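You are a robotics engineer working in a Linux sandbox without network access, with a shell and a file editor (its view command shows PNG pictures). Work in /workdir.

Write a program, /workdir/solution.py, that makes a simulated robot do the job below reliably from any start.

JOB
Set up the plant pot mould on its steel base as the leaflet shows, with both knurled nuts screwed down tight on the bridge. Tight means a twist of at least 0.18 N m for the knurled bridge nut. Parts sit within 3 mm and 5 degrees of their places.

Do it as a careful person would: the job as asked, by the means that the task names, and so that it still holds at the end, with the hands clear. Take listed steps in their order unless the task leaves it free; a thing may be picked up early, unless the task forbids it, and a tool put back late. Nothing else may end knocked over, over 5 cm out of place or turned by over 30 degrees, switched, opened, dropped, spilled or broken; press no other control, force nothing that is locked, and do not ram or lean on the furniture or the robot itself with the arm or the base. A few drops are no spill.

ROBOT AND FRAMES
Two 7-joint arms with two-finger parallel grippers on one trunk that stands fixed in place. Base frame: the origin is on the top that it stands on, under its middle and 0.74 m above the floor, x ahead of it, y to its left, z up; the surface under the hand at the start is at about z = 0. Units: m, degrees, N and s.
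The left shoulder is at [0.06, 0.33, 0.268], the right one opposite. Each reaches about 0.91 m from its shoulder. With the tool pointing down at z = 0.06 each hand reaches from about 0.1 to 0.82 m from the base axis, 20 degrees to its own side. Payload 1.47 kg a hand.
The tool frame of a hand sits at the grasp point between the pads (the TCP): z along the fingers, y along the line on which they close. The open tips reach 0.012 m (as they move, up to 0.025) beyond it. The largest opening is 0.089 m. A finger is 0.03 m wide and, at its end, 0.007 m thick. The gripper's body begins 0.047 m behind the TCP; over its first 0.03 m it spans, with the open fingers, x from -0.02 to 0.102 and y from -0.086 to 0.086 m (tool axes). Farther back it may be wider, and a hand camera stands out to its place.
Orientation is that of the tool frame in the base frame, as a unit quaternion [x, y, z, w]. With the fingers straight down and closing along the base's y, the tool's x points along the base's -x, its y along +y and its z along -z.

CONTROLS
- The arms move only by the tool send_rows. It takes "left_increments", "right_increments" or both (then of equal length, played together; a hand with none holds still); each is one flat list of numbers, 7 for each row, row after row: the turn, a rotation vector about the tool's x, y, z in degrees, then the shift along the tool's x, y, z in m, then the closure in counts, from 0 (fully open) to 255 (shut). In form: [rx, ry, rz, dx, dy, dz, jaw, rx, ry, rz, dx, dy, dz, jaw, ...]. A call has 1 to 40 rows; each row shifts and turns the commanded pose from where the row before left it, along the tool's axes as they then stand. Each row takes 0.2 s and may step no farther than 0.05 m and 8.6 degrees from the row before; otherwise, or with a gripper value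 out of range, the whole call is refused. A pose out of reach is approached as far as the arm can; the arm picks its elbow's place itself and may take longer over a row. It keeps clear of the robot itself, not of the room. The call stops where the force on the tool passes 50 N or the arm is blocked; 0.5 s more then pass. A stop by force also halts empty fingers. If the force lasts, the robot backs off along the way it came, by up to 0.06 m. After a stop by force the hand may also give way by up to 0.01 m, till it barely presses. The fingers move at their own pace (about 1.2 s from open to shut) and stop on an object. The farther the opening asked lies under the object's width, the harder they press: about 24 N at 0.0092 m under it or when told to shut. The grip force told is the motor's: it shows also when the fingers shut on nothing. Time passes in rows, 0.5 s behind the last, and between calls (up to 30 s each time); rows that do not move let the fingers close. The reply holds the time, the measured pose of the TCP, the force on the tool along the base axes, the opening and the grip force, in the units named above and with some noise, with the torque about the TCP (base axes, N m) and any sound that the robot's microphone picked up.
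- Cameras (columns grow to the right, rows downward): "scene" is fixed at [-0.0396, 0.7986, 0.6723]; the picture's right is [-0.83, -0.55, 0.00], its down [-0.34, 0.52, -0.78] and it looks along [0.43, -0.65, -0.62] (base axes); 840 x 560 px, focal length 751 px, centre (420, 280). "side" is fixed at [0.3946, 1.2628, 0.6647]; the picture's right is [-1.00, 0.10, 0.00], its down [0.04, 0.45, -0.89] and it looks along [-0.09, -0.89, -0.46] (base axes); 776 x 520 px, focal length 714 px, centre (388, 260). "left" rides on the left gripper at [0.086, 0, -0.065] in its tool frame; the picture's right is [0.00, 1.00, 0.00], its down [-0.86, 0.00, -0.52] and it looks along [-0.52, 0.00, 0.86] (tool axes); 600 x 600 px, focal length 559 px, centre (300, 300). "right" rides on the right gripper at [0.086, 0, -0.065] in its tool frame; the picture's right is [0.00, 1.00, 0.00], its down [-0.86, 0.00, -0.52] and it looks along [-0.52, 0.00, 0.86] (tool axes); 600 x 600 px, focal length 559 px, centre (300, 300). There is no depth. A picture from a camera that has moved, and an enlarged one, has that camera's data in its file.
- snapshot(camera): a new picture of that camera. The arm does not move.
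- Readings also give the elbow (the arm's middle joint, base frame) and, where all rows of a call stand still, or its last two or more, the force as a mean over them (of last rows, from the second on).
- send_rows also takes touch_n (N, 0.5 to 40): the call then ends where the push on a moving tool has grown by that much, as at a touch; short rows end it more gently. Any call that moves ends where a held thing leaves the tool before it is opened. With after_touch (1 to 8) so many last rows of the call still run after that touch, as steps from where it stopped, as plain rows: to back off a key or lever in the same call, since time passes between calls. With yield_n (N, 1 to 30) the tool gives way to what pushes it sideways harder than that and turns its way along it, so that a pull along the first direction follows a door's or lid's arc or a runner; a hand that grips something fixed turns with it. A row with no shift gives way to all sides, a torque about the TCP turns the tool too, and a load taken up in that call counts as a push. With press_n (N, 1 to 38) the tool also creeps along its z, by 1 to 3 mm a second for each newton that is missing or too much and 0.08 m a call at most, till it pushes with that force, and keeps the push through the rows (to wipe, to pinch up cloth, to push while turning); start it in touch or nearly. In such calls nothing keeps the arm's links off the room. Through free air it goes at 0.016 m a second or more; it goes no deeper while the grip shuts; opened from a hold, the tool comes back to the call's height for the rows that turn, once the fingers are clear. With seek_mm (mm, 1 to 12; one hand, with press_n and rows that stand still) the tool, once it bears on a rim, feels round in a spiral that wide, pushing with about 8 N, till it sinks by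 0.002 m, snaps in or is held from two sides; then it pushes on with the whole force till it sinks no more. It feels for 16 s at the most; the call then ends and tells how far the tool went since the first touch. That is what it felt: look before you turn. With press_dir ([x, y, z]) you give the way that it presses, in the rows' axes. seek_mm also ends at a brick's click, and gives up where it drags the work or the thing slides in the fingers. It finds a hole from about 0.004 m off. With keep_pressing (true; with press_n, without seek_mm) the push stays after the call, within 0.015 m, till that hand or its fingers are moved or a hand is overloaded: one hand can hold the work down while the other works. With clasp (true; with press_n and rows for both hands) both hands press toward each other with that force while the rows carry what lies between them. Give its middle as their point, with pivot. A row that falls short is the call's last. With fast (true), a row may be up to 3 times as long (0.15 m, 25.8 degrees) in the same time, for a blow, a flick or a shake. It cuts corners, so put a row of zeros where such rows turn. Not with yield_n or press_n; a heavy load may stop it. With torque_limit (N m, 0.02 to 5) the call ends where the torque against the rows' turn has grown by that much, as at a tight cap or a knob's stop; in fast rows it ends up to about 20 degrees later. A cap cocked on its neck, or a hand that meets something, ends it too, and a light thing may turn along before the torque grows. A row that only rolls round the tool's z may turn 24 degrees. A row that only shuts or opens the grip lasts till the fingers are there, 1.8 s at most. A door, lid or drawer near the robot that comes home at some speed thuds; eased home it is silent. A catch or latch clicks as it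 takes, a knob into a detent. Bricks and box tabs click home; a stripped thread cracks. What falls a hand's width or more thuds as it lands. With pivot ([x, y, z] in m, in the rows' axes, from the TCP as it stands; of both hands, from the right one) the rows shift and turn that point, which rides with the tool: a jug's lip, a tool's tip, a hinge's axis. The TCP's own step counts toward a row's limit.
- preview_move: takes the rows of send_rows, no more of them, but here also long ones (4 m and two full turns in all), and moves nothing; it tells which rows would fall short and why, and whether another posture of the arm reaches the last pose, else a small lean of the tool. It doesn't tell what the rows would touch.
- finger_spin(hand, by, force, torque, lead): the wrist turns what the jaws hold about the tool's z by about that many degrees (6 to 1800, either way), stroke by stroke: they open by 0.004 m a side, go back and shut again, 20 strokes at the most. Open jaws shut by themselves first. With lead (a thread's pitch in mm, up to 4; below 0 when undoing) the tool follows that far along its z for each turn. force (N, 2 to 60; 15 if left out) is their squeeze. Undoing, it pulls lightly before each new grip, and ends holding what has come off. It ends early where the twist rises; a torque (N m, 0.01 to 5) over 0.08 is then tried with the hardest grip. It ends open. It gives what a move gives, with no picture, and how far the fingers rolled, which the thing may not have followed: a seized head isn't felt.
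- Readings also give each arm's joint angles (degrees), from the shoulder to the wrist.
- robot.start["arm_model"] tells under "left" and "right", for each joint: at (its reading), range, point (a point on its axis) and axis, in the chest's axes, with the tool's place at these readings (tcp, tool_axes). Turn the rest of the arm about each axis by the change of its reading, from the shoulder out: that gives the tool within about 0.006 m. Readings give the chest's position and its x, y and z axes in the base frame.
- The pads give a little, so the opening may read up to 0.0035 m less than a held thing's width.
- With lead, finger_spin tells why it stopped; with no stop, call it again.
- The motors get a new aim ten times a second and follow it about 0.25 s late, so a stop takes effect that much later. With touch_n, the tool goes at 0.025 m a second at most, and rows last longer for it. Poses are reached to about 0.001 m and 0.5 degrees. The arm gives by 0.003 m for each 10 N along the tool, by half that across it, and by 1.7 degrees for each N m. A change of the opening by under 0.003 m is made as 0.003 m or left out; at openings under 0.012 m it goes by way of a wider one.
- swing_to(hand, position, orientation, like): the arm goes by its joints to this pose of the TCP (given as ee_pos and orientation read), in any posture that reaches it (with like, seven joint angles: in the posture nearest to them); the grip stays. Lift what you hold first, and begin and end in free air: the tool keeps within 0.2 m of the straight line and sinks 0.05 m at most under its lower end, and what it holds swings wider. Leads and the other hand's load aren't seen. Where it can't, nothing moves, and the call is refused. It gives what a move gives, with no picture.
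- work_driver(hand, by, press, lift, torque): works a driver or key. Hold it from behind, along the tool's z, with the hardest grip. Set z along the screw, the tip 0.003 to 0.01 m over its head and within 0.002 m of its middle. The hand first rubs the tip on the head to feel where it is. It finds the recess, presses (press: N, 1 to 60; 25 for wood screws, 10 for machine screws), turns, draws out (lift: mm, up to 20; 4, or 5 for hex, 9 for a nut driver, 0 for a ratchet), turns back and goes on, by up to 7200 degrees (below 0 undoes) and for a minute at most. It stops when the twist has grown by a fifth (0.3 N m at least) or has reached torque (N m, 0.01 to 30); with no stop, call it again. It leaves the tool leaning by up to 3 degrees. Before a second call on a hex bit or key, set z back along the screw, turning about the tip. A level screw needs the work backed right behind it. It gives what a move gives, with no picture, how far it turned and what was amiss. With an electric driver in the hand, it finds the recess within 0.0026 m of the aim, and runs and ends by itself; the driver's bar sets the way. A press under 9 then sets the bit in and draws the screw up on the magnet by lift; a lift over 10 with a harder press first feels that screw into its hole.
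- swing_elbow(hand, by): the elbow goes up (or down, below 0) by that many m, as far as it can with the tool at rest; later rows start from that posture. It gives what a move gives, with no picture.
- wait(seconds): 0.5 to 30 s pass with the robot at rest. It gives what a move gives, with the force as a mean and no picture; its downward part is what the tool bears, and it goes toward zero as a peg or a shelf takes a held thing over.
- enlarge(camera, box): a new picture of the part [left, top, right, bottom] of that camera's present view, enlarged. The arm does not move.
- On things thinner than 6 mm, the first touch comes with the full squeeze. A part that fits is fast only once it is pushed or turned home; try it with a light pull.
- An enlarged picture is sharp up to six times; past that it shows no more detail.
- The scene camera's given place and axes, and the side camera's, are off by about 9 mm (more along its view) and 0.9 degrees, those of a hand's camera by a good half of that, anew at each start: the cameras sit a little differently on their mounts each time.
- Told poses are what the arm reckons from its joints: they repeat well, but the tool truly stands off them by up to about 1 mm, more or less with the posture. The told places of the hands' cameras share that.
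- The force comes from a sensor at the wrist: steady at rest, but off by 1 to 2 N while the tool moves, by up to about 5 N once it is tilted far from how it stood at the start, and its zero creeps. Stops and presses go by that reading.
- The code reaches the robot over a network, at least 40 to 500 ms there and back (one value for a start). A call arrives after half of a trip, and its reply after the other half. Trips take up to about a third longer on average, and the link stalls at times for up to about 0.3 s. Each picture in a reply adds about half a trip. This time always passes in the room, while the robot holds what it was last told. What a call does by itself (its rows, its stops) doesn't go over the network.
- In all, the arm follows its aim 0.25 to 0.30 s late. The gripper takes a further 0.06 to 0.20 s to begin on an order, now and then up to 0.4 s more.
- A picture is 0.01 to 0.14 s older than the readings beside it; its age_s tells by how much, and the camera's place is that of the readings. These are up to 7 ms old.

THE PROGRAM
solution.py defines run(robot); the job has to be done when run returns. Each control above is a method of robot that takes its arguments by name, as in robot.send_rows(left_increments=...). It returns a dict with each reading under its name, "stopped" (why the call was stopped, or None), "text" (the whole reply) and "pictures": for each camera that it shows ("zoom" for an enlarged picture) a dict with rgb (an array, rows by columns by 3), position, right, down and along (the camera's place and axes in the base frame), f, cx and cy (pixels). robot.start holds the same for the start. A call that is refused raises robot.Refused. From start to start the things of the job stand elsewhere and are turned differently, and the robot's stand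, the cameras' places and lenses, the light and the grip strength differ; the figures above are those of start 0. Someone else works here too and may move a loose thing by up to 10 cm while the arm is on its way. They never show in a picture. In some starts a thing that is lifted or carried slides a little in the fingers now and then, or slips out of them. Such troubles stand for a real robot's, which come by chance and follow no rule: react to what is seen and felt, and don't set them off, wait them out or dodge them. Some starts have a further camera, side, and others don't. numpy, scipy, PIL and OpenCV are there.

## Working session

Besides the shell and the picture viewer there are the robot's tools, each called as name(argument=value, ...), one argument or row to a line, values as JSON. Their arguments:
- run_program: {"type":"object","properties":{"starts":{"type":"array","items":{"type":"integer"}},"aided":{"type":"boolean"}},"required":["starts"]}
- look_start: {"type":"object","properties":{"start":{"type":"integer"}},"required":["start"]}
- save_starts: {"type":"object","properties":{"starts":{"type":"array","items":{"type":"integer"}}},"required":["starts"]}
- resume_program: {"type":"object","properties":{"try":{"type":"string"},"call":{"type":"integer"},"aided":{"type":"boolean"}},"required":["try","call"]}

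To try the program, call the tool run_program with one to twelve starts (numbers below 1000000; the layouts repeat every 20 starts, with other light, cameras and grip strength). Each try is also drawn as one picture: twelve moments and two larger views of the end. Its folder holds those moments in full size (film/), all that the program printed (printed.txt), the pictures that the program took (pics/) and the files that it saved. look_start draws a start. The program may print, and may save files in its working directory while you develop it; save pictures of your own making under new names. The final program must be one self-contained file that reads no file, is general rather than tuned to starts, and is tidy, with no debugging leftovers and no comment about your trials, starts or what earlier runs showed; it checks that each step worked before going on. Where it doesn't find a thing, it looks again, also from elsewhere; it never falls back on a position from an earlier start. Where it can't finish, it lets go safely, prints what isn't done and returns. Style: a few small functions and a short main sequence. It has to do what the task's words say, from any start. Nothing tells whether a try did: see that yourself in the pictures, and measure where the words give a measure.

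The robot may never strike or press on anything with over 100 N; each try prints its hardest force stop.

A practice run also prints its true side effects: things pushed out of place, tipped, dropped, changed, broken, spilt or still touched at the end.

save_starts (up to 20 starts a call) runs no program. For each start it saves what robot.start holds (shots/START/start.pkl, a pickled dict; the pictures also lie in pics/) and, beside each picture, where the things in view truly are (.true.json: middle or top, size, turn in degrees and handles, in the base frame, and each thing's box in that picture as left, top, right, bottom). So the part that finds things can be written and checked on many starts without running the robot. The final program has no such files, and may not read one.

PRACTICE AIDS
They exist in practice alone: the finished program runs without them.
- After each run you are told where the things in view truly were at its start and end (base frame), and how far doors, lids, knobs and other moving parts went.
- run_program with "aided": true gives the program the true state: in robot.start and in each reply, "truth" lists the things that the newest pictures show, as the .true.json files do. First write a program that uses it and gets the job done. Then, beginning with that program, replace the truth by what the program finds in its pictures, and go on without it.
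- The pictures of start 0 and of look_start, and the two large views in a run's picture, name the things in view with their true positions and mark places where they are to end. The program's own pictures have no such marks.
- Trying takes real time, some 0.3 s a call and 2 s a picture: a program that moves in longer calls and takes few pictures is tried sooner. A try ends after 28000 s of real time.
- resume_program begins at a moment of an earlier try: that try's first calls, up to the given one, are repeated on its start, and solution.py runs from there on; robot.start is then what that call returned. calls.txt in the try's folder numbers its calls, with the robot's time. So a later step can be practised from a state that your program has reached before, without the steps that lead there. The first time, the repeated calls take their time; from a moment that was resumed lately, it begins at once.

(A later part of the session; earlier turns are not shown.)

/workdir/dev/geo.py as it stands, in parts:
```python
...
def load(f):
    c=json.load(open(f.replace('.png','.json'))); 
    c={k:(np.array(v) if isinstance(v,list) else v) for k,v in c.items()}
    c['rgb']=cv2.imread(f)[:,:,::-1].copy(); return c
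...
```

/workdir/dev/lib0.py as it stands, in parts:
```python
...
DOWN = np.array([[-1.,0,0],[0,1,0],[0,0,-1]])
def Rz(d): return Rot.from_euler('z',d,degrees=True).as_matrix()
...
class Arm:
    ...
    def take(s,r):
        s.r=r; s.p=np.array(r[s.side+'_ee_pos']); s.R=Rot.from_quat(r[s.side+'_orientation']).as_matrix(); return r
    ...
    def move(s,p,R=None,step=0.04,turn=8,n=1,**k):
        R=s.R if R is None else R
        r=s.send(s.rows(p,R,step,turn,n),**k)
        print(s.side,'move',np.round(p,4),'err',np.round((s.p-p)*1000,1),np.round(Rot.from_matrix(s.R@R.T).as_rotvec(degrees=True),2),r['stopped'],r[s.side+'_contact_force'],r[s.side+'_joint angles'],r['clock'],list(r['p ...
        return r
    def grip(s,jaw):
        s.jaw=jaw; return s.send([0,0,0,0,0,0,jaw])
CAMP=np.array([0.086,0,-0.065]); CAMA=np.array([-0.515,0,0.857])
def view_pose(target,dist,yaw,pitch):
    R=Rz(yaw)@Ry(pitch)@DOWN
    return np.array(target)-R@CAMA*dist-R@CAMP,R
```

View /workdir/dev/a.png

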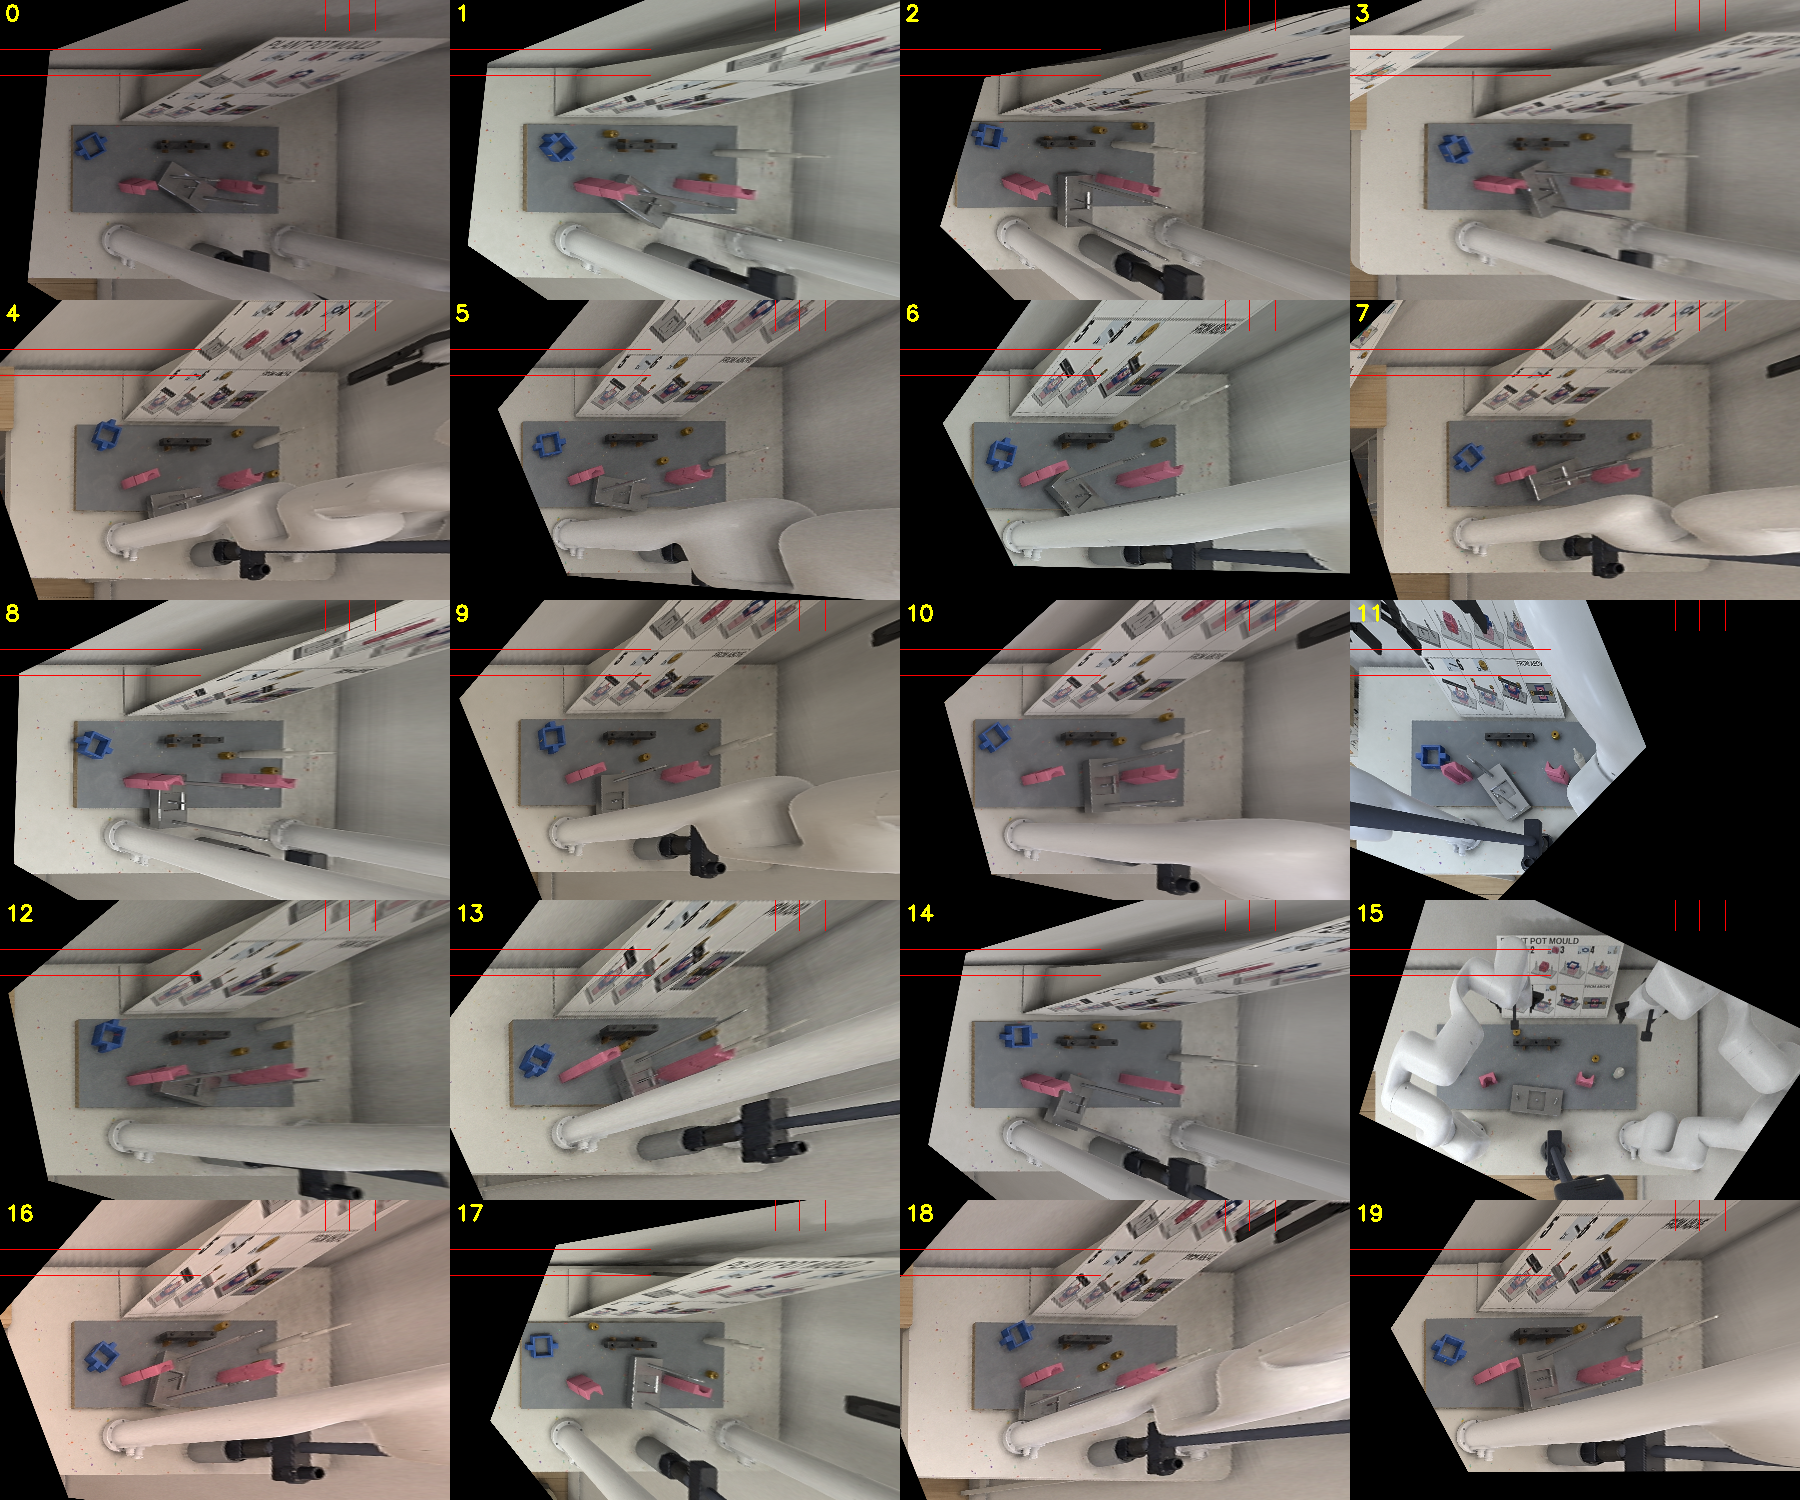

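```bash
cd /workdir; python3 -c "
import json,glob,pickle
for s in range(20):
    for t in json.load(open(f'shots/{s}/pics/000_scene.true.json'))['things']:
        if 'base' in t['name']: print(s,t)
    d=pickle.load(open(f'shots/{s}/start.pkl','rb'))
    print('    ',d['left_joint angles'],d['left_elbow'],d['right_joint angles'],d['right_elbow'])
"; python3 -c "
import cv2,numpy as np
ims=[cv2.resize(cv2.imread(f'shots/{s}/pics/000_{c}.png'),(840,560)) for s,c in ((15,'side'),(11,'side'),(18,'scene'),(2,'scene'))]
cv2.imwrite('dev/a.png',np.vstack([np.hstack(ims[:2]),np.hstack(ims[2:])]))"
```

```text
0 {'name': 'steel mould base', 'centre': [0.275, 0.098, 0.063], 'size': [0.2, 0.104, 0.108], 'yaw': 58.0, 'tilt': 0, 'foot_top_z': [0.009, 0.117], 'box': [446, 259, 606, 387]}
     [42.2, -13.6, -4.0, 112.6, -0.9, 81.1, -141.4] [0.0489, 0.345, 0.565] [62.3, -23.6, -35.6, 125.5, -14.0, 74.6, -147.1] [0.0509, -0.4139, 0.554]
1 {'name': 'steel mould base', 'centre': [0.222, 0.116, 0.063], 'size': [0.2, 0.104, 0.108], 'yaw': -123.0, 'tilt': 0, 'foot_top_z': [0.009, 0.117], 'box': [458, 206, 633, 353]}
     [73.7, -41.0, -40.5, 121.3, -25.4, 92.0, -139.8] [0.0471, 0.495, 0.5148] [45.8, -14.7, -7.5, 117.0, -1.9, 77.6, -141.1] [0.0479, -0.3519, 0.5651]
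2 {'name': 'steel mould base', 'centre': [0.205, 0.112, 0.061], 'size': [0.2, 0.104, 0.108], 'yaw': 3.0, 'tilt': 1, 'foot_top_z': [0.006, 0.117], 'box': [281, 333, 444, 504]}
     [65.1, -31.7, -40.5, 120.4, -20.1, 85.1, -149.2] [0.04, 0.453, 0.5381] [48.3, -18.5, -11.2, 115.8, -3.6, 82.4, -141.8] [0.0379, -0.3699, 0.5621]
3 {'name': 'steel mould base', 'centre': [0.255, 0.102, 0.063], 'size': [0.2, 0.104, 0.108], 'yaw': 25.0, 'tilt': 0, 'foot_top_z': [0.009, 0.117], 'box': [455, 278, 589, 357]}
     [61.5, -27.0, -23.2, 120.5, -10.4, 84.7, -138.6] [0.035, 0.4189, 0.551] [55.4, -26.1, -29.7, 121.5, -12.7, 81.8, -149.9] [0.0319, -0.417, 0.551]
4 {'name': 'steel mould base', 'centre': [0.189, 0.138, 0.063], 'size': [0.2, 0.104, 0.108], 'yaw': -80.0, 'tilt': 0, 'foot_top_z': [0.009, 0.117], 'box': [510, 285, 614, 457]}
     [61.6, -30.3, -24.6, 126.2, -12.2, 82.0, -138.1] [0.0281, 0.434, 0.545] [61.1, -23.3, -34.0, 123.3, -13.1, 76.7, -147.6] [0.049, -0.4109, 0.554]
5 {'name': 'steel mould base', 'centre': [0.217, 0.148, 0.063], 'size': [0.2, 0.104, 0.108], 'yaw': 80.0, 'tilt': 0, 'foot_top_z': [0.009, 0.117], 'box': [343, 197, 452, 353]}
     [66.8, -30.0, -27.0, 120.0, -13.2, 87.3, -136.4] [0.0399, 0.4371, 0.545] [86.2, -23.6, -52.2, 119.0, -19.0, 76.7, -139.0] [0.096, -0.4201, 0.5492]
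6 {'name': 'steel mould base', 'centre': [0.211, 0.139, 0.063], 'size': [0.2, 0.104, 0.108], 'yaw': -137.0, 'tilt': 0, 'foot_top_z': [0.009, 0.117], 'box': [351, 221, 424, 291]}
     [52.5, -31.3, -17.7, 122.4, -9.1, 87.8, -142.5] [0.0062, 0.426, 0.5438] [62.4, -23.1, -23.6, 121.4, -9.2, 80.1, -137.9] [0.0459, -0.4021, 0.5558]
7 {'name': 'steel mould base', 'centre': [0.269, 0.017, 0.063], 'size': [0.2, 0.104, 0.108], 'yaw': -69.0, 'tilt': 0, 'foot_top_z': [0.009, 0.117], 'box': [478, 229, 552, 350]}
     [32.4, -9.8, 7.0, 110.4, 1.2, 79.3, -140.8] [0.0581, 0.3239, 0.566] [-67.0, -23.5, 46.6, 126.5, 17.8, 71.0, 151.1] [0.063, -0.2378, 0.551]
8 {'name': 'steel mould base', 'centre': [0.198, 0.185, 0.061], 'size': [0.2, 0.104, 0.108], 'yaw': 5.0, 'tilt': 1, 'foot_top_z': [0.006, 0.117], 'box': [418, 266, 552, 375]}
     [37.7, -21.6, -16.4, 129.1, -6.3, 71.7, -155.6] [0.021, 0.379, 0.5588] [54.9, -22.5, -18.2, 125.3, -7.1, 76.3, -140.3] [0.0348, -0.394, 0.5579]
9 {'name': 'steel mould base', 'centre': [0.18, 0.165, 0.061], 'size': [0.2, 0.104, 0.108], 'yaw': 4.0, 'tilt': 1, 'foot_top_z': [0.005, 0.117], 'box': [398, 249, 538, 354]}
     [61.6, -29.2, -24.4, 126.1, -11.7, 81.0, -138.1] [0.031, 0.429, 0.5471] [42.0, -8.1, -13.5, 119.4, -2.1, 68.4, -150.6] [0.0749, -0.3331, 0.5649]
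10 {'name': 'steel mould base', 'centre': [0.247, 0.052, 0.063], 'size': [0.2, 0.104, 0.108], 'yaw': 4.0, 'tilt': 0, 'foot_top_z': [0.009, 0.117], 'box': [292, 294, 455, 463]}
     [39.7, -11.0, -13.1, 123.2, -2.7, 67.6, -152.1] [0.063, 0.343, 0.5648] [64.1, -29.4, -25.2, 120.2, -12.1, 86.9, -137.5] [0.0349, -0.432, 0.547]
11 {'name': 'steel mould base', 'centre': [0.218, 0.166, 0.063], 'size': [0.2, 0.104, 0.108], 'yaw': 36.0, 'tilt': 0, 'foot_top_z': [0.009, 0.117], 'box': [374, 214, 508, 342]}
     [82.7, -37.1, -49.9, 126.7, -28.0, 80.5, -135.7] [0.0811, 0.4841, 0.5222] [47.7, -16.8, -10.0, 114.7, -2.9, 81.8, -141.5] [0.0429, -0.362, 0.5631]
12 {'name': 'steel mould base', 'centre': [0.249, 0.145, 0.063], 'size': [0.2, 0.104, 0.108], 'yaw': 76.0, 'tilt': 0, 'foot_top_z': [0.009, 0.117], 'box': [442, 253, 613, 418]}
     [61.3, -27.5, -23.2, 120.0, -10.5, 85.7, -138.6] [0.0339, 0.421, 0.55] [59.2, -22.3, -32.0, 121.1, -11.9, 78.2, -148.4] [0.048, -0.404, 0.556]
13 {'name': 'steel mould base', 'centre': [0.241, 0.103, 0.063], 'size': [0.2, 0.104, 0.108], 'yaw': -160.0, 'tilt': 0, 'foot_top_z': [0.009, 0.117], 'box': [365, 210, 499, 293]}
     [-29.8, -14.9, -16.9, 127.3, -4.6, 67.0, 135.7] [0.0289, 0.33, 0.5639] [36.1, -6.5, -6.8, 116.9, -0.8, 69.6, -150.4] [0.0791, -0.324, 0.565]
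14 {'name': 'steel mould base', 'centre': [0.199, 0.165, 0.061], 'size': [0.2, 0.104, 0.108], 'yaw': -19.0, 'tilt': 1, 'foot_top_z': [0.005, 0.118], 'box': [454, 333, 591, 515]}
     [35.4, -17.9, -12.3, 124.6, -3.9, 72.9, -155.2] [0.0329, 0.3631, 0.563] [84.3, -26.3, -50.2, 119.0, -20.4, 79.2, -138.8] [0.09, -0.433, 0.5459]
15 {'name': 'steel mould base', 'centre': [0.201, 0.065, 0.063], 'size': [0.2, 0.104, 0.108], 'yaw': 84.0, 'tilt': 0, 'foot_top_z': [0.009, 0.117], 'box': [315, 223, 442, 370]}
     [40.4, -10.5, -12.8, 116.8, -2.5, 73.6, -151.3] [0.0649, 0.341, 0.5647] [76.0, -38.7, -43.9, 124.6, -25.8, 85.8, -138.8] [0.058, -0.488, 0.52]
16 {'name': 'steel mould base', 'centre': [0.266, 0.172, 0.063], 'size': [0.2, 0.104, 0.108], 'yaw': 166.0, 'tilt': 0, 'foot_top_z': [0.009, 0.117], 'box': [359, 264, 488, 344]}
     [61.3, -25.9, -22.9, 119.6, -10.0, 84.7, -138.6] [0.037, 0.4141, 0.5532] [51.7, -19.8, -14.7, 123.2, -5.0, 76.0, -140.9] [0.0391, -0.3781, 0.5611]
17 {'name': 'steel mould base', 'centre': [0.277, 0.048, 0.063], 'size': [0.2, 0.104, 0.108], 'yaw': -4.0, 'tilt': 0, 'foot_top_z': [0.009, 0.117], 'box': [432, 236, 542, 332]}
     [40.0, -12.5, -13.4, 118.2, -3.0, 74.1, -152.2] [0.0569, 0.3481, 0.565] [57.2, -19.2, -19.2, 124.1, -6.5, 74.3, -139.4] [0.048, -0.3811, 0.5611]
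18 {'name': 'steel mould base', 'centre': [0.179, 0.242, 0.061], 'size': [0.2, 0.104, 0.108], 'yaw': 91.0, 'tilt': 3, 'foot_top_z': [0.005, 0.118], 'box': [488, 282, 570, 419]}
     [81.7, -39.8, -49.3, 128.1, -29.4, 81.7, -135.3] [0.0761, 0.495, 0.5151] [46.8, -14.4, -8.3, 109.7, -2.1, 84.6, -141.2] [0.05, -0.3519, 0.565]
19 {'name': 'steel mould base', 'centre': [0.263, 0.12, 0.063], 'size': [0.2, 0.104, 0.108], 'yaw': -171.0, 'tilt': 0, 'foot_top_z': [0.009, 0.117], 'box': [277, 235, 436, 402]}
     [40.0, -11.1, -13.0, 120.5, -2.6, 70.4, -151.9] [0.0629, 0.3429, 0.565] [47.5, -29.2, -26.5, 131.7, -13.0, 75.3, -152.7] [0.0081, -0.4209, 0.547]
```

View /workdir/dev/a.png

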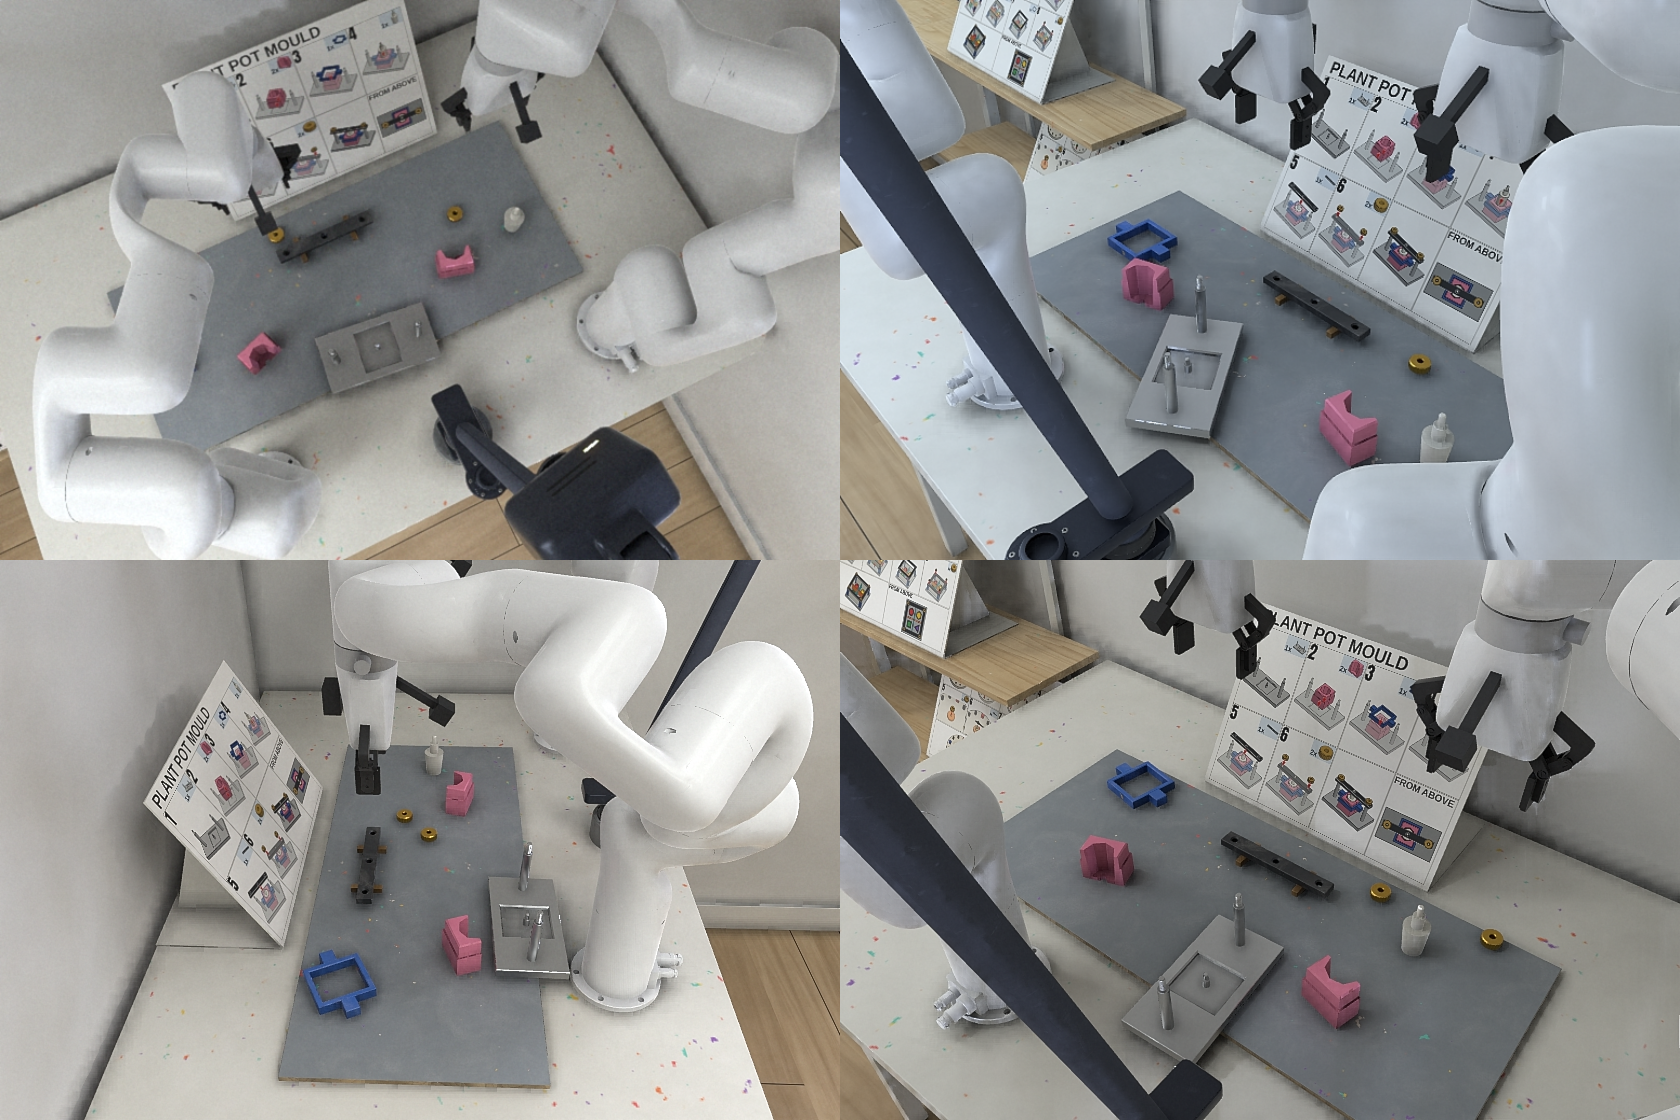

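```bash
cd /workdir; cat dev/lib0.py > solution.py; cat >> solution.py <<'EOF'
def zoom(robot,arm,P,rad):
    c=arm.p+arm.R@CAMP; d=arm.R.T@(np.array(P)-c)
    w=d@CAMA; u=300+558.8*d[1]/w; v=300+558.8*(d@np.array([-.857,0,-.515]))/w; r=558.8*rad/w
    return robot.enlarge(camera=arm.side,box=[int(max(0,u-r)),int(max(0,v-r)),int(min(600,u+r)),int(min(600,v+r))])
def run(robot):
    L=Arm(robot,'left'); Rr=Arm(robot,'right')
    print(robot.start['truth'])
    def look(arm,P,rad,dist,yaw,pitch,extra=()):
        p,R=view_pose(P,dist,yaw,pitch)
        arm.move(p,R); arm.grip(0)
        zoom(robot,arm,P,rad)
        for Q,r in extra: zoom(robot,arm,Q,r)
    B=np.array([0.275,0.098,0.03]); ax=Rz(58)@[0.08,0,0]
    ex=[(B,0.05),(B+ax+[0,0,0.07],0.03),(B-ax+[0,0,0.07],0.03)]
    look(L,B,0.115,0.33,-32,31,ex)
    look(L,B,0.115,0.33,-32,-5,ex)
    look(L,B,0.115,0.33,-100,-5,ex)
    look(L,[0.429,0.116,0.03],0.1,0.28,0,31,[([0.429,0.116+y,0.03],0.025) for y in (-.08,0,.08)])
    look(L,[0.429,0.116,0.03],0.1,0.28,0,-5,[([0.429,0.116+y,0.03],0.025) for y in (-.08,0,.08)])
    look(L,[0.428,0.457,0.02],0.07,0.28,-61,31)
    look(L,[0.428,0.457,0.02],0.07,0.28,-61,-10)
    look(L,[0.428,0.457,0.02],0.07,0.28,29,-10)
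    look(L,[0.279,0.306,0.04],0.05,0.3,-70,31)
    look(L,[0.279,0.306,0.04],0.05,0.3,-70,-10)
    look(L,[0.279,0.306,0.04],0.05,0.3,-160,-10)
    L.move([0.35,0.25,0.3],Rz(-60)@DOWN)
    r=robot.swing_to(hand='right',position=[0.4,-0.2,0.29],orientation=[0,1,0,0],like=[20,-15,0,120,0,75,-160]); Rr.take(r); print(r['text'])
    look(Rr,[0.435,-0.072,0.02],0.025,0.25,30,31)
    look(Rr,[0.435,-0.072,0.02],0.025,0.25,30,-10)
    look(Rr,[0.279,-0.074,0.04],0.05,0.3,75,31)
    look(Rr,[0.279,-0.074,0.04],0.05,0.3,75,0)
    look(Rr,[0.279,-0.074,0.04],0.05,0.3,165,-10)
    look(Rr,[0.311,-0.212,0.05],0.05,0.3,180,-15)
    r=robot.enlarge(camera='side',box=[340,175,400,235])
EOF
```

```text
(no output)
```

run_program(
  starts=[0],
  aided=true,
)

```text
start 0: the program ran to its end; ended at 64 s after 69 calls; force stops 0; side effects: none; picture: runs/003_start0/film.png
truly, at the start (base frame, m): steel mould base middle [0.275, 0.098, 0.063], turned 58.0 degrees; silicone mould half middle [0.279, 0.306, 0.037], turned -70.0 degrees; silicone mould half middle [0.279, -0.074, 0.037], turned 75.0 degrees; clamping collar middle [0.428, 0.457, 0.017], turned -61.0 degrees; pot core middle [0.311, -0.212, 0.05], turned 171.0 degrees; core bridge middle [0.429, 0.116, 0.025], turned -90.0 degrees; knurled bridge nut middle [0.435, -0.072, 0.016], turned -55.0 degrees; knurled bridge nut middle [0.406, -0.202, 0.016], turned -175.0 degrees; pot mould work board middle [0.339, 0.116, 0.01], turned -90.0 degrees; pot mould leaflet middle [0.624, 0.116, 0.133], turned -90.0 degrees
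truly, at the end (base frame, m): steel mould base middle [0.275, 0.098, 0.063], turned 58.0 degrees; silicone mould half middle [0.279, 0.306, 0.037], turned -70.0 degrees; silicone mould half middle [0.279, -0.074, 0.037], turned 75.0 degrees; clamping collar middle [0.428, 0.457, 0.017], turned -61.0 degrees; pot core middle [0.311, -0.212, 0.05], turned 171.0 degrees; core bridge middle [0.429, 0.116, 0.025], turned -90.0 degrees; knurled bridge nut middle [0.435, -0.072, 0.016], turned -55.0 degrees; knurled bridge nut middle [0.406, -0.202, 0.016], turned -175.0 degrees; pot mould work board middle [0.339, 0.116, 0.01], turned -90.0 degrees; pot mould leaflet middle [0.624, 0.116, 0.133], turned -90.0 degrees
move [0.2445 0.4007 0.2173] err [ 11.9 -33.6   6.3] [ 9.49  3.35 -0.04] None [0.1, 0.2, -0.1] [98.5, -116.0, -33.2, 150.6, -48.2, 138.7, -175.4] 37.6 []
left move [0.3737 0.3405 0.2173] err [-116.8   25.4    7.9] [10.43 -4.94 88.95] None [0.0, 0.0, -0.1] [99.1, -115.4, -33.2, 150.3, -48.1, 138.7, -175.7] 39.6 []
left move [0.35 0.25 0.3 ] err [ 0.6 -0.4 -0.7] [-0.1   0.06 -0.26] None [-0.1, 0.0, 0.0] [118.5, -87.9, -42.0, 128.9, -53.4, 123.6, -160.5] 42.5 []
clock: 44.2
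left_ee_pos: [0.3506, 0.2496, 0.2993]
left_orientation: [0.502, 0.865, -0.001, 0.0]
left_contact_force: [0.0, 0.3, -0.1]
left_wrist_torque: [-0.05, -0.01, 0.0]
left_finger_gap: 0.0888
left_gripper_force: 0.0
left_joint angles: [118.5, -87.9, -42.0, 129.0, -53.5, 123.6, -160.5]
left_elbow: [0.2302, 0.5691, 0.3181]
right_ee_pos: [0.3997, -0.2004, 0.2897]
right_orientation: [-0.001, 1.0, 0.001, 0.0]
right_contact_force: [0.2, 0.5, -0.8]
right_wrist_torque: [-0.07, 0.03, -0.01]
right_finger_gap: 0.0888
right_gripper_force: 0.0
right_joint angles: [21.3, -22.4, -0.5, 128.8, -0.1, 73.5, -159.1]
right_elbow: [0.0008, -0.353, 0.5589]
chest position: [0.0, -0.0001, 0.268]
chest axes: [[1.0, 0.0, 0.0], [0.0, 1.0, 0.0], [0.0, 0.0, 1.0]]
right move [ 0.4698 -0.0519  0.17  ] err [ 1.1 -0.   0.3] [ 0.01 -0.02 -0.05] None [0.6, 0.1, -0.3] [28.8, 35.2, 6.3, 77.1, -1.1, 98.9, -174.9] 46.9 []
right move [ 0.3761 -0.106   0.1596] err [-1.  -0.1 -0.2] [-0.01 -0.22  0.02] None [0.0, 0.2, -0.4] [30.5, -17.2, 5.4, 149.7, 0.8, 37.3, -174.8] 50.8 []
right move [ 0.2894 -0.0351  0.2399] err [ 0.2  0.5 -0. ] [-0.36  0.06  0.15] None [1.2, 0.8, -0.2] [167.7, -28.4, -96.2, 105.5, -27.1, 104.8, -175.4] 54.2 []
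right move [ 0.2613 -0.1402  0.2321] err [ 5.5 42.8  0.3] [-8.53  1.7   0.99] stopped in row 4 (right hand): the arm was blocked (upper arm on something outside); the commanded pose is now the measured one [0.5, 0.3, -0.5] [125.6, -53.6, -55.5, 135.5, -40.3, 92.6, -166.1] 57.6 []
right move [ 0.3764 -0.1001  0.2173] err [-96.4   2.3  13. ] [-15.42  -9.6  -77.3 ] stopped in row 3 (right hand): the arm was blocked; the commanded pose is now the measured one [0.6, 0.4, -0.4] [130.5, -62.5, -57.7, 134.6, -46.6, 97.4, -173.4] 60.0 []
right move [ 0.4269 -0.212   0.2178] err [-145.5  124.4   12.2] [-18.44 -16.33 -90.82] stopped in row 2 (right hand): the arm was blocked (upper arm on something outside); the commanded pose is now the measured one [0.1, 0.3, -0.2] [132.9, -61.3, -59.0, 133.1, -47.0, 97.1, -173.5] 62.8 []
```

```bash
cd /workdir; grep ' move ' runs/003_start0/printed.txt | cut -c1-220; cat > dev/mont.py <<'EOF'
import cv2,numpy as np,sys,os
def mont(fs,cols,size,out='/workdir/dev/a.png'):
    ims=[]
    for f in fs:
        im=cv2.imread(f); k=size/max(im.shape[:2]); im=cv2.resize(im,None,fx=k,fy=k,interpolation=cv2.INTER_AREA)
        o=np.zeros((size,size,3),np.uint8); o[:im.shape[0],:im.shape[1]]=im[:size,:size]
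        cv2.putText(o,os.path.basename(f)[:-4],(4,16),0,.5,(0,255,255),1); ims.append(o)
    while len(ims)%cols: ims.append(np.zeros((size,size,3),np.uint8))
    cv2.imwrite(out,np.vstack([np.hstack(ims[i:i+cols]) for i in range(0,len(ims),cols)]))
if __name__=='__main__': mont(sys.argv[3:],int(sys.argv[1]),int(sys.argv[2]))
EOF
python3 dev/mont.py 4 480 $(ls runs/003_start0/pics/*zoom.png | head -12)
```

```text
left move [0.3091 0.0767 0.2599] err [-0.2 -0.5  0.3] [-0.18  0.07 -0.  ] None [0.0, 0.1, 0.1] [45.5, 2.7, -3.8, 107.9, 5.4, 100.0, -170.9] 1.9 []
left move [0.188  0.1524 0.2397] err [-0.5  0.8 -0.6] [-0.14 -0.09  0.03] None [0.0, 0.1, -0.1] [49.5, -60.5, 5.0, 159.8, 2.8, 75.8, -160.4] 5.3 []
left move [0.2928 0.1991 0.2397] err [0.6 0.6 1.1] [ 0.11 -0.12 -0.06] None [0.1, 0.2, 0.0] [140.6, -114.1, -35.7, 141.6, -59.3, 136.4, -175.6] 10.4 []
left move [0.4692 0.116  0.2099] err [-0.  -0.2  0.2] [ 0.19 -0.26 -0.17] None [-0.8, 0.7, 0.6] [153.2, -85.3, -69.7, 83.5, -56.0, 124.0, -107.3] 16.4 []
left move [0.3558 0.116  0.1992] err [-0.3 -0.2  0.4] [-0.24 -0.04  0.22] None [-0.2, 0.0, -0.3] [133.9, -88.9, -59.3, 136.6, -71.2, 109.9, -86.4] 19.8 []
left move [0.4475 0.4218 0.1999] err [ -7.9 -28.4   1.2] [-1.71 -3.07  5.55] None [0.0, -0.6, -0.2] [123.8, -99.0, -55.6, 116.0, -82.0, 152.8, -175.1] 23.9 []
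left move [0.3855 0.5337 0.1822] err [  52.8 -138.4   18.8] [32.85 18.36  5.96] None [0.4, -0.6, -0.2] [124.7, -101.4, -53.7, 116.5, -83.4, 155.0, -175.0] 26.0 []
left move [0.3513 0.4145 0.1822] err [ 0.9  0.  -0.2] [-0.38  0.19 -0.08] None [0.0, -0.1, -0.5] [69.9, -96.9, -55.4, 153.1, -71.1, 108.2, -108.1] 30.2 []
left move [0.2928 0.2682 0.2399] err [-1.1 -0.  -0.4] [ 0.23  0.07 -0.29] None [0.0, -0.8, -0.5] [122.6, -72.9, -56.6, 133.5, -44.5, 130.4, -161.4] 34.7 []
left move [0.2445 0.4007 0.2173] err [ 11.9 -33.6   6.3] [ 9.49  3.35 -0.04] None [0.1, 0.2, -0.1] [98.5, -116.0, -33.2, 150.6, -48.2, 138.7, -175.4] 37.6 []
left move [0.3737 0.3405 0.2173] err [-116.8   25.4    7.9] [10.43 -4.94 88.95] None [0.0, 0.0, -0.1] [99.1, -115.4, -33.2, 150.3, -48.1, 138.7, -175.7] 39.6 []
left move [0.35 0.25 0.3 ] err [ 0.6 -0.4 -0.7] [-0.1   0.06 -0.26] None [-0.1, 0.0, 0.0] [118.5, -87.9, -42.0, 128.9, -53.4, 123.6, -160.5] 42.5 []
right move [ 0.4698 -0.0519  0.17  ] err [ 1.1 -0.   0.3] [ 0.01 -0.02 -0.05] None [0.6, 0.1, -0.3] [28.8, 35.2, 6.3, 77.1, -1.1, 98.9, -174.9] 46.9 []
right move [ 0.3761 -0.106   0.1596] err [-1.  -0.1 -0.2] [-0.01 -0.22  0.02] None [0.0, 0.2, -0.4] [30.5, -17.2, 5.4, 149.7, 0.8, 37.3, -174.8] 50.8 []
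right move [ 0.2894 -0.0351  0.2399] err [ 0.2  0.5 -0. ] [-0.36  0.06  0.15] None [1.2, 0.8, -0.2] [167.7, -28.4, -96.2, 105.5, -27.1, 104.8, -175.4] 54.2 []
right move [ 0.2613 -0.1402  0.2321] err [ 5.5 42.8  0.3] [-8.53  1.7   0.99] stopped in row 4 (right hand): the arm was blocked (upper arm on something outside); the commanded pose is now the measured one [0.5, 0.3, -0.
right move [ 0.3764 -0.1001  0.2173] err [-96.4   2.3  13. ] [-15.42  -9.6  -77.3 ] stopped in row 3 (right hand): the arm was blocked; the commanded pose is now the measured one [0.6, 0.4, -0.4] [130.5, -62.5, -57.7, 13
right move [ 0.4269 -0.212   0.2178] err [-145.5  124.4   12.2] [-18.44 -16.33 -90.82] stopped in row 2 (right hand): the arm was blocked (upper arm on something outside); the commanded pose is now the measured one [0.1,
```

View /workdir/dev/a.png

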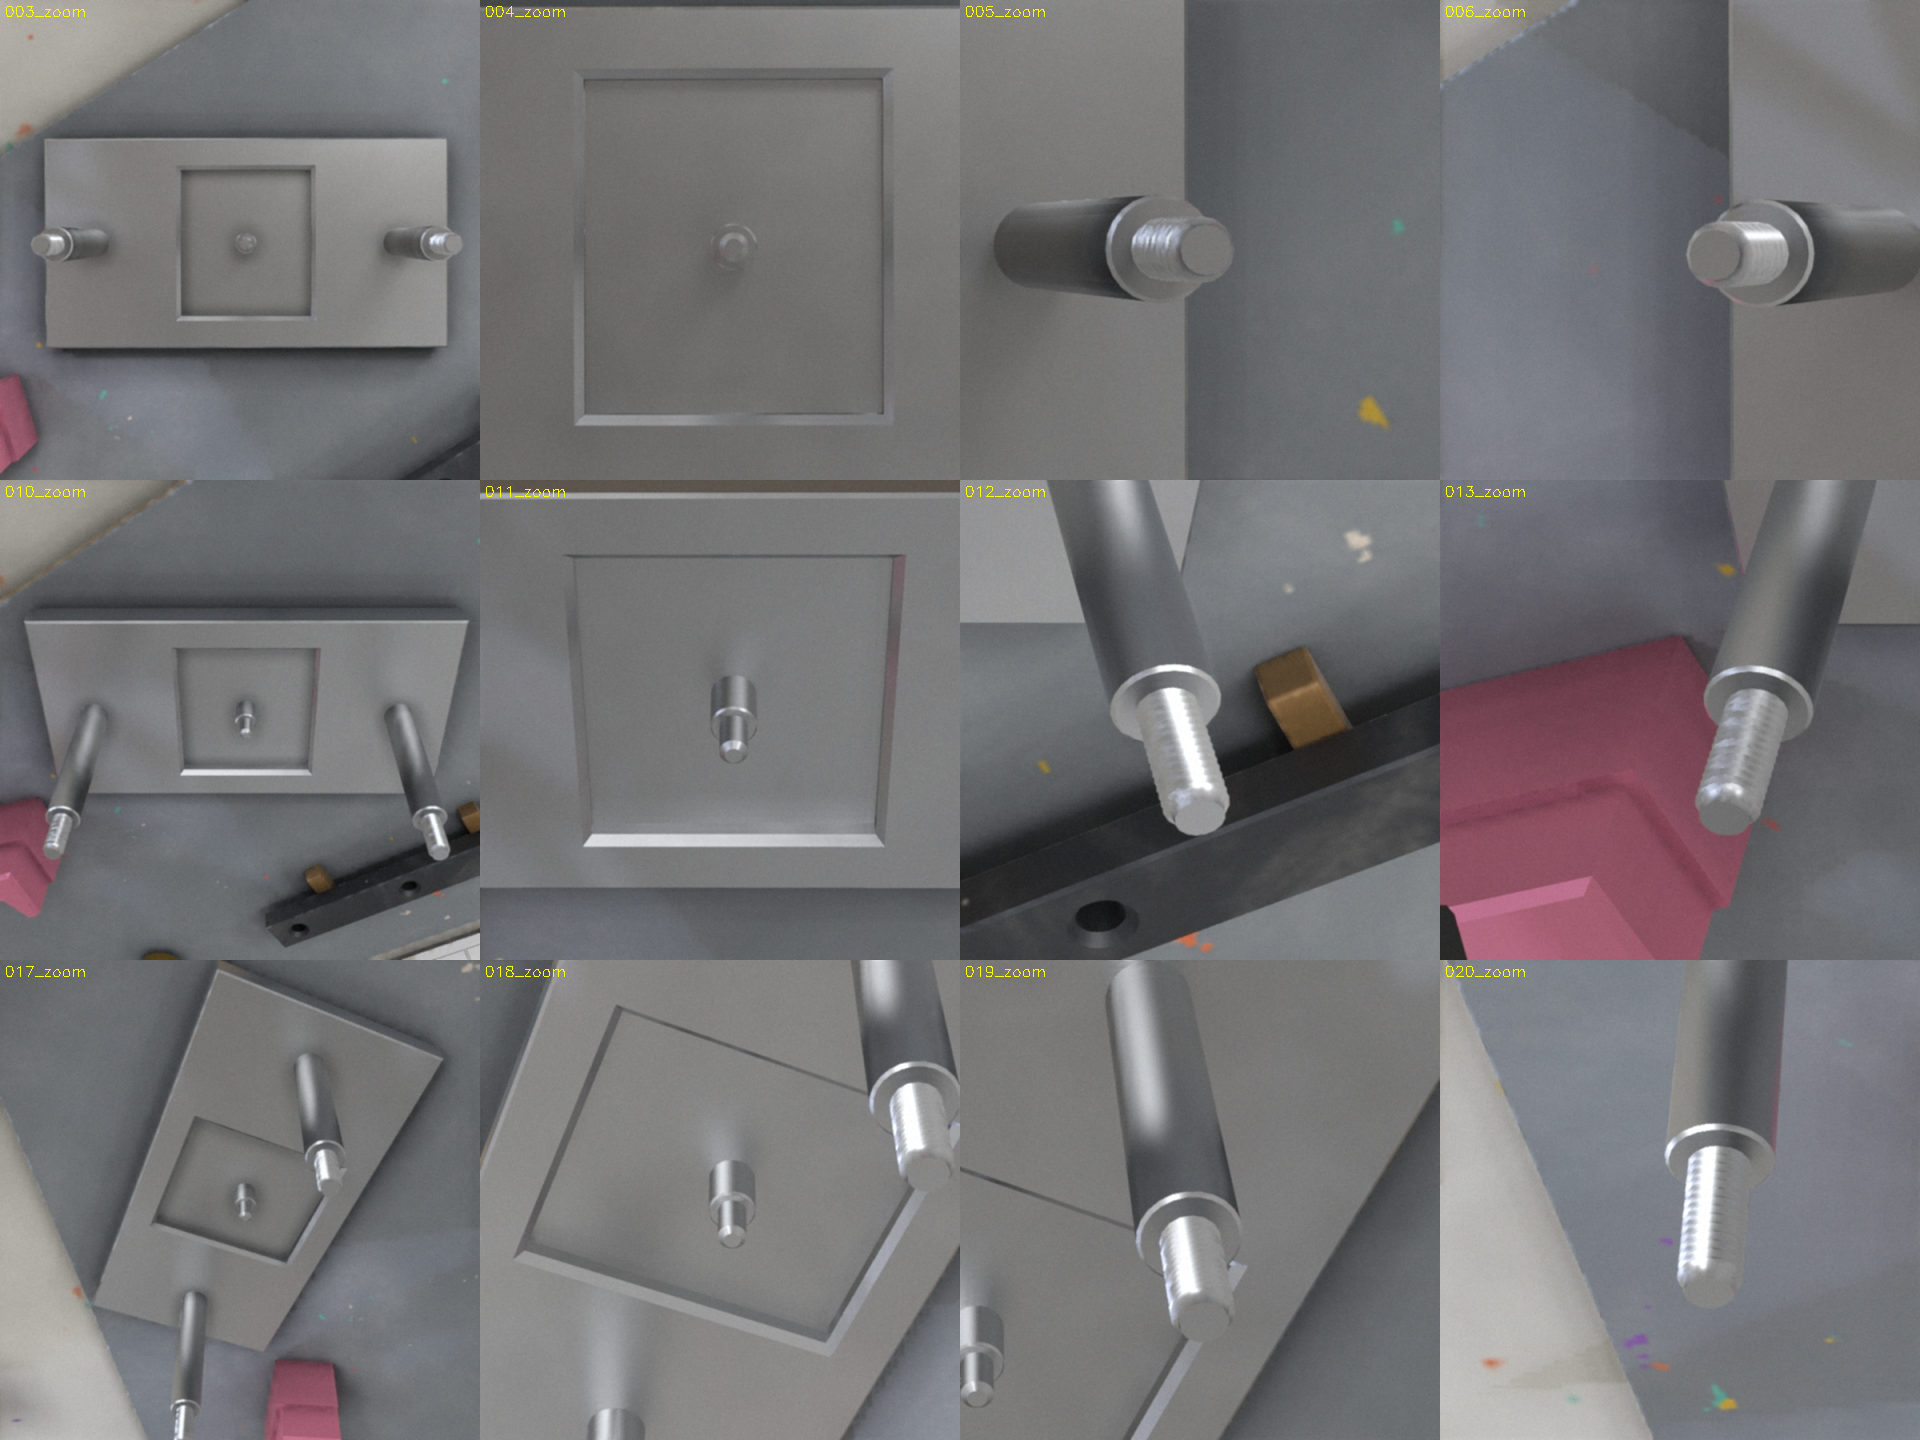

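```bash
cd /workdir; python3 dev/mont.py 5 390 $(ls runs/003_start0/pics/*zoom.png | tail -n +13)
```

```text
(no output)
```

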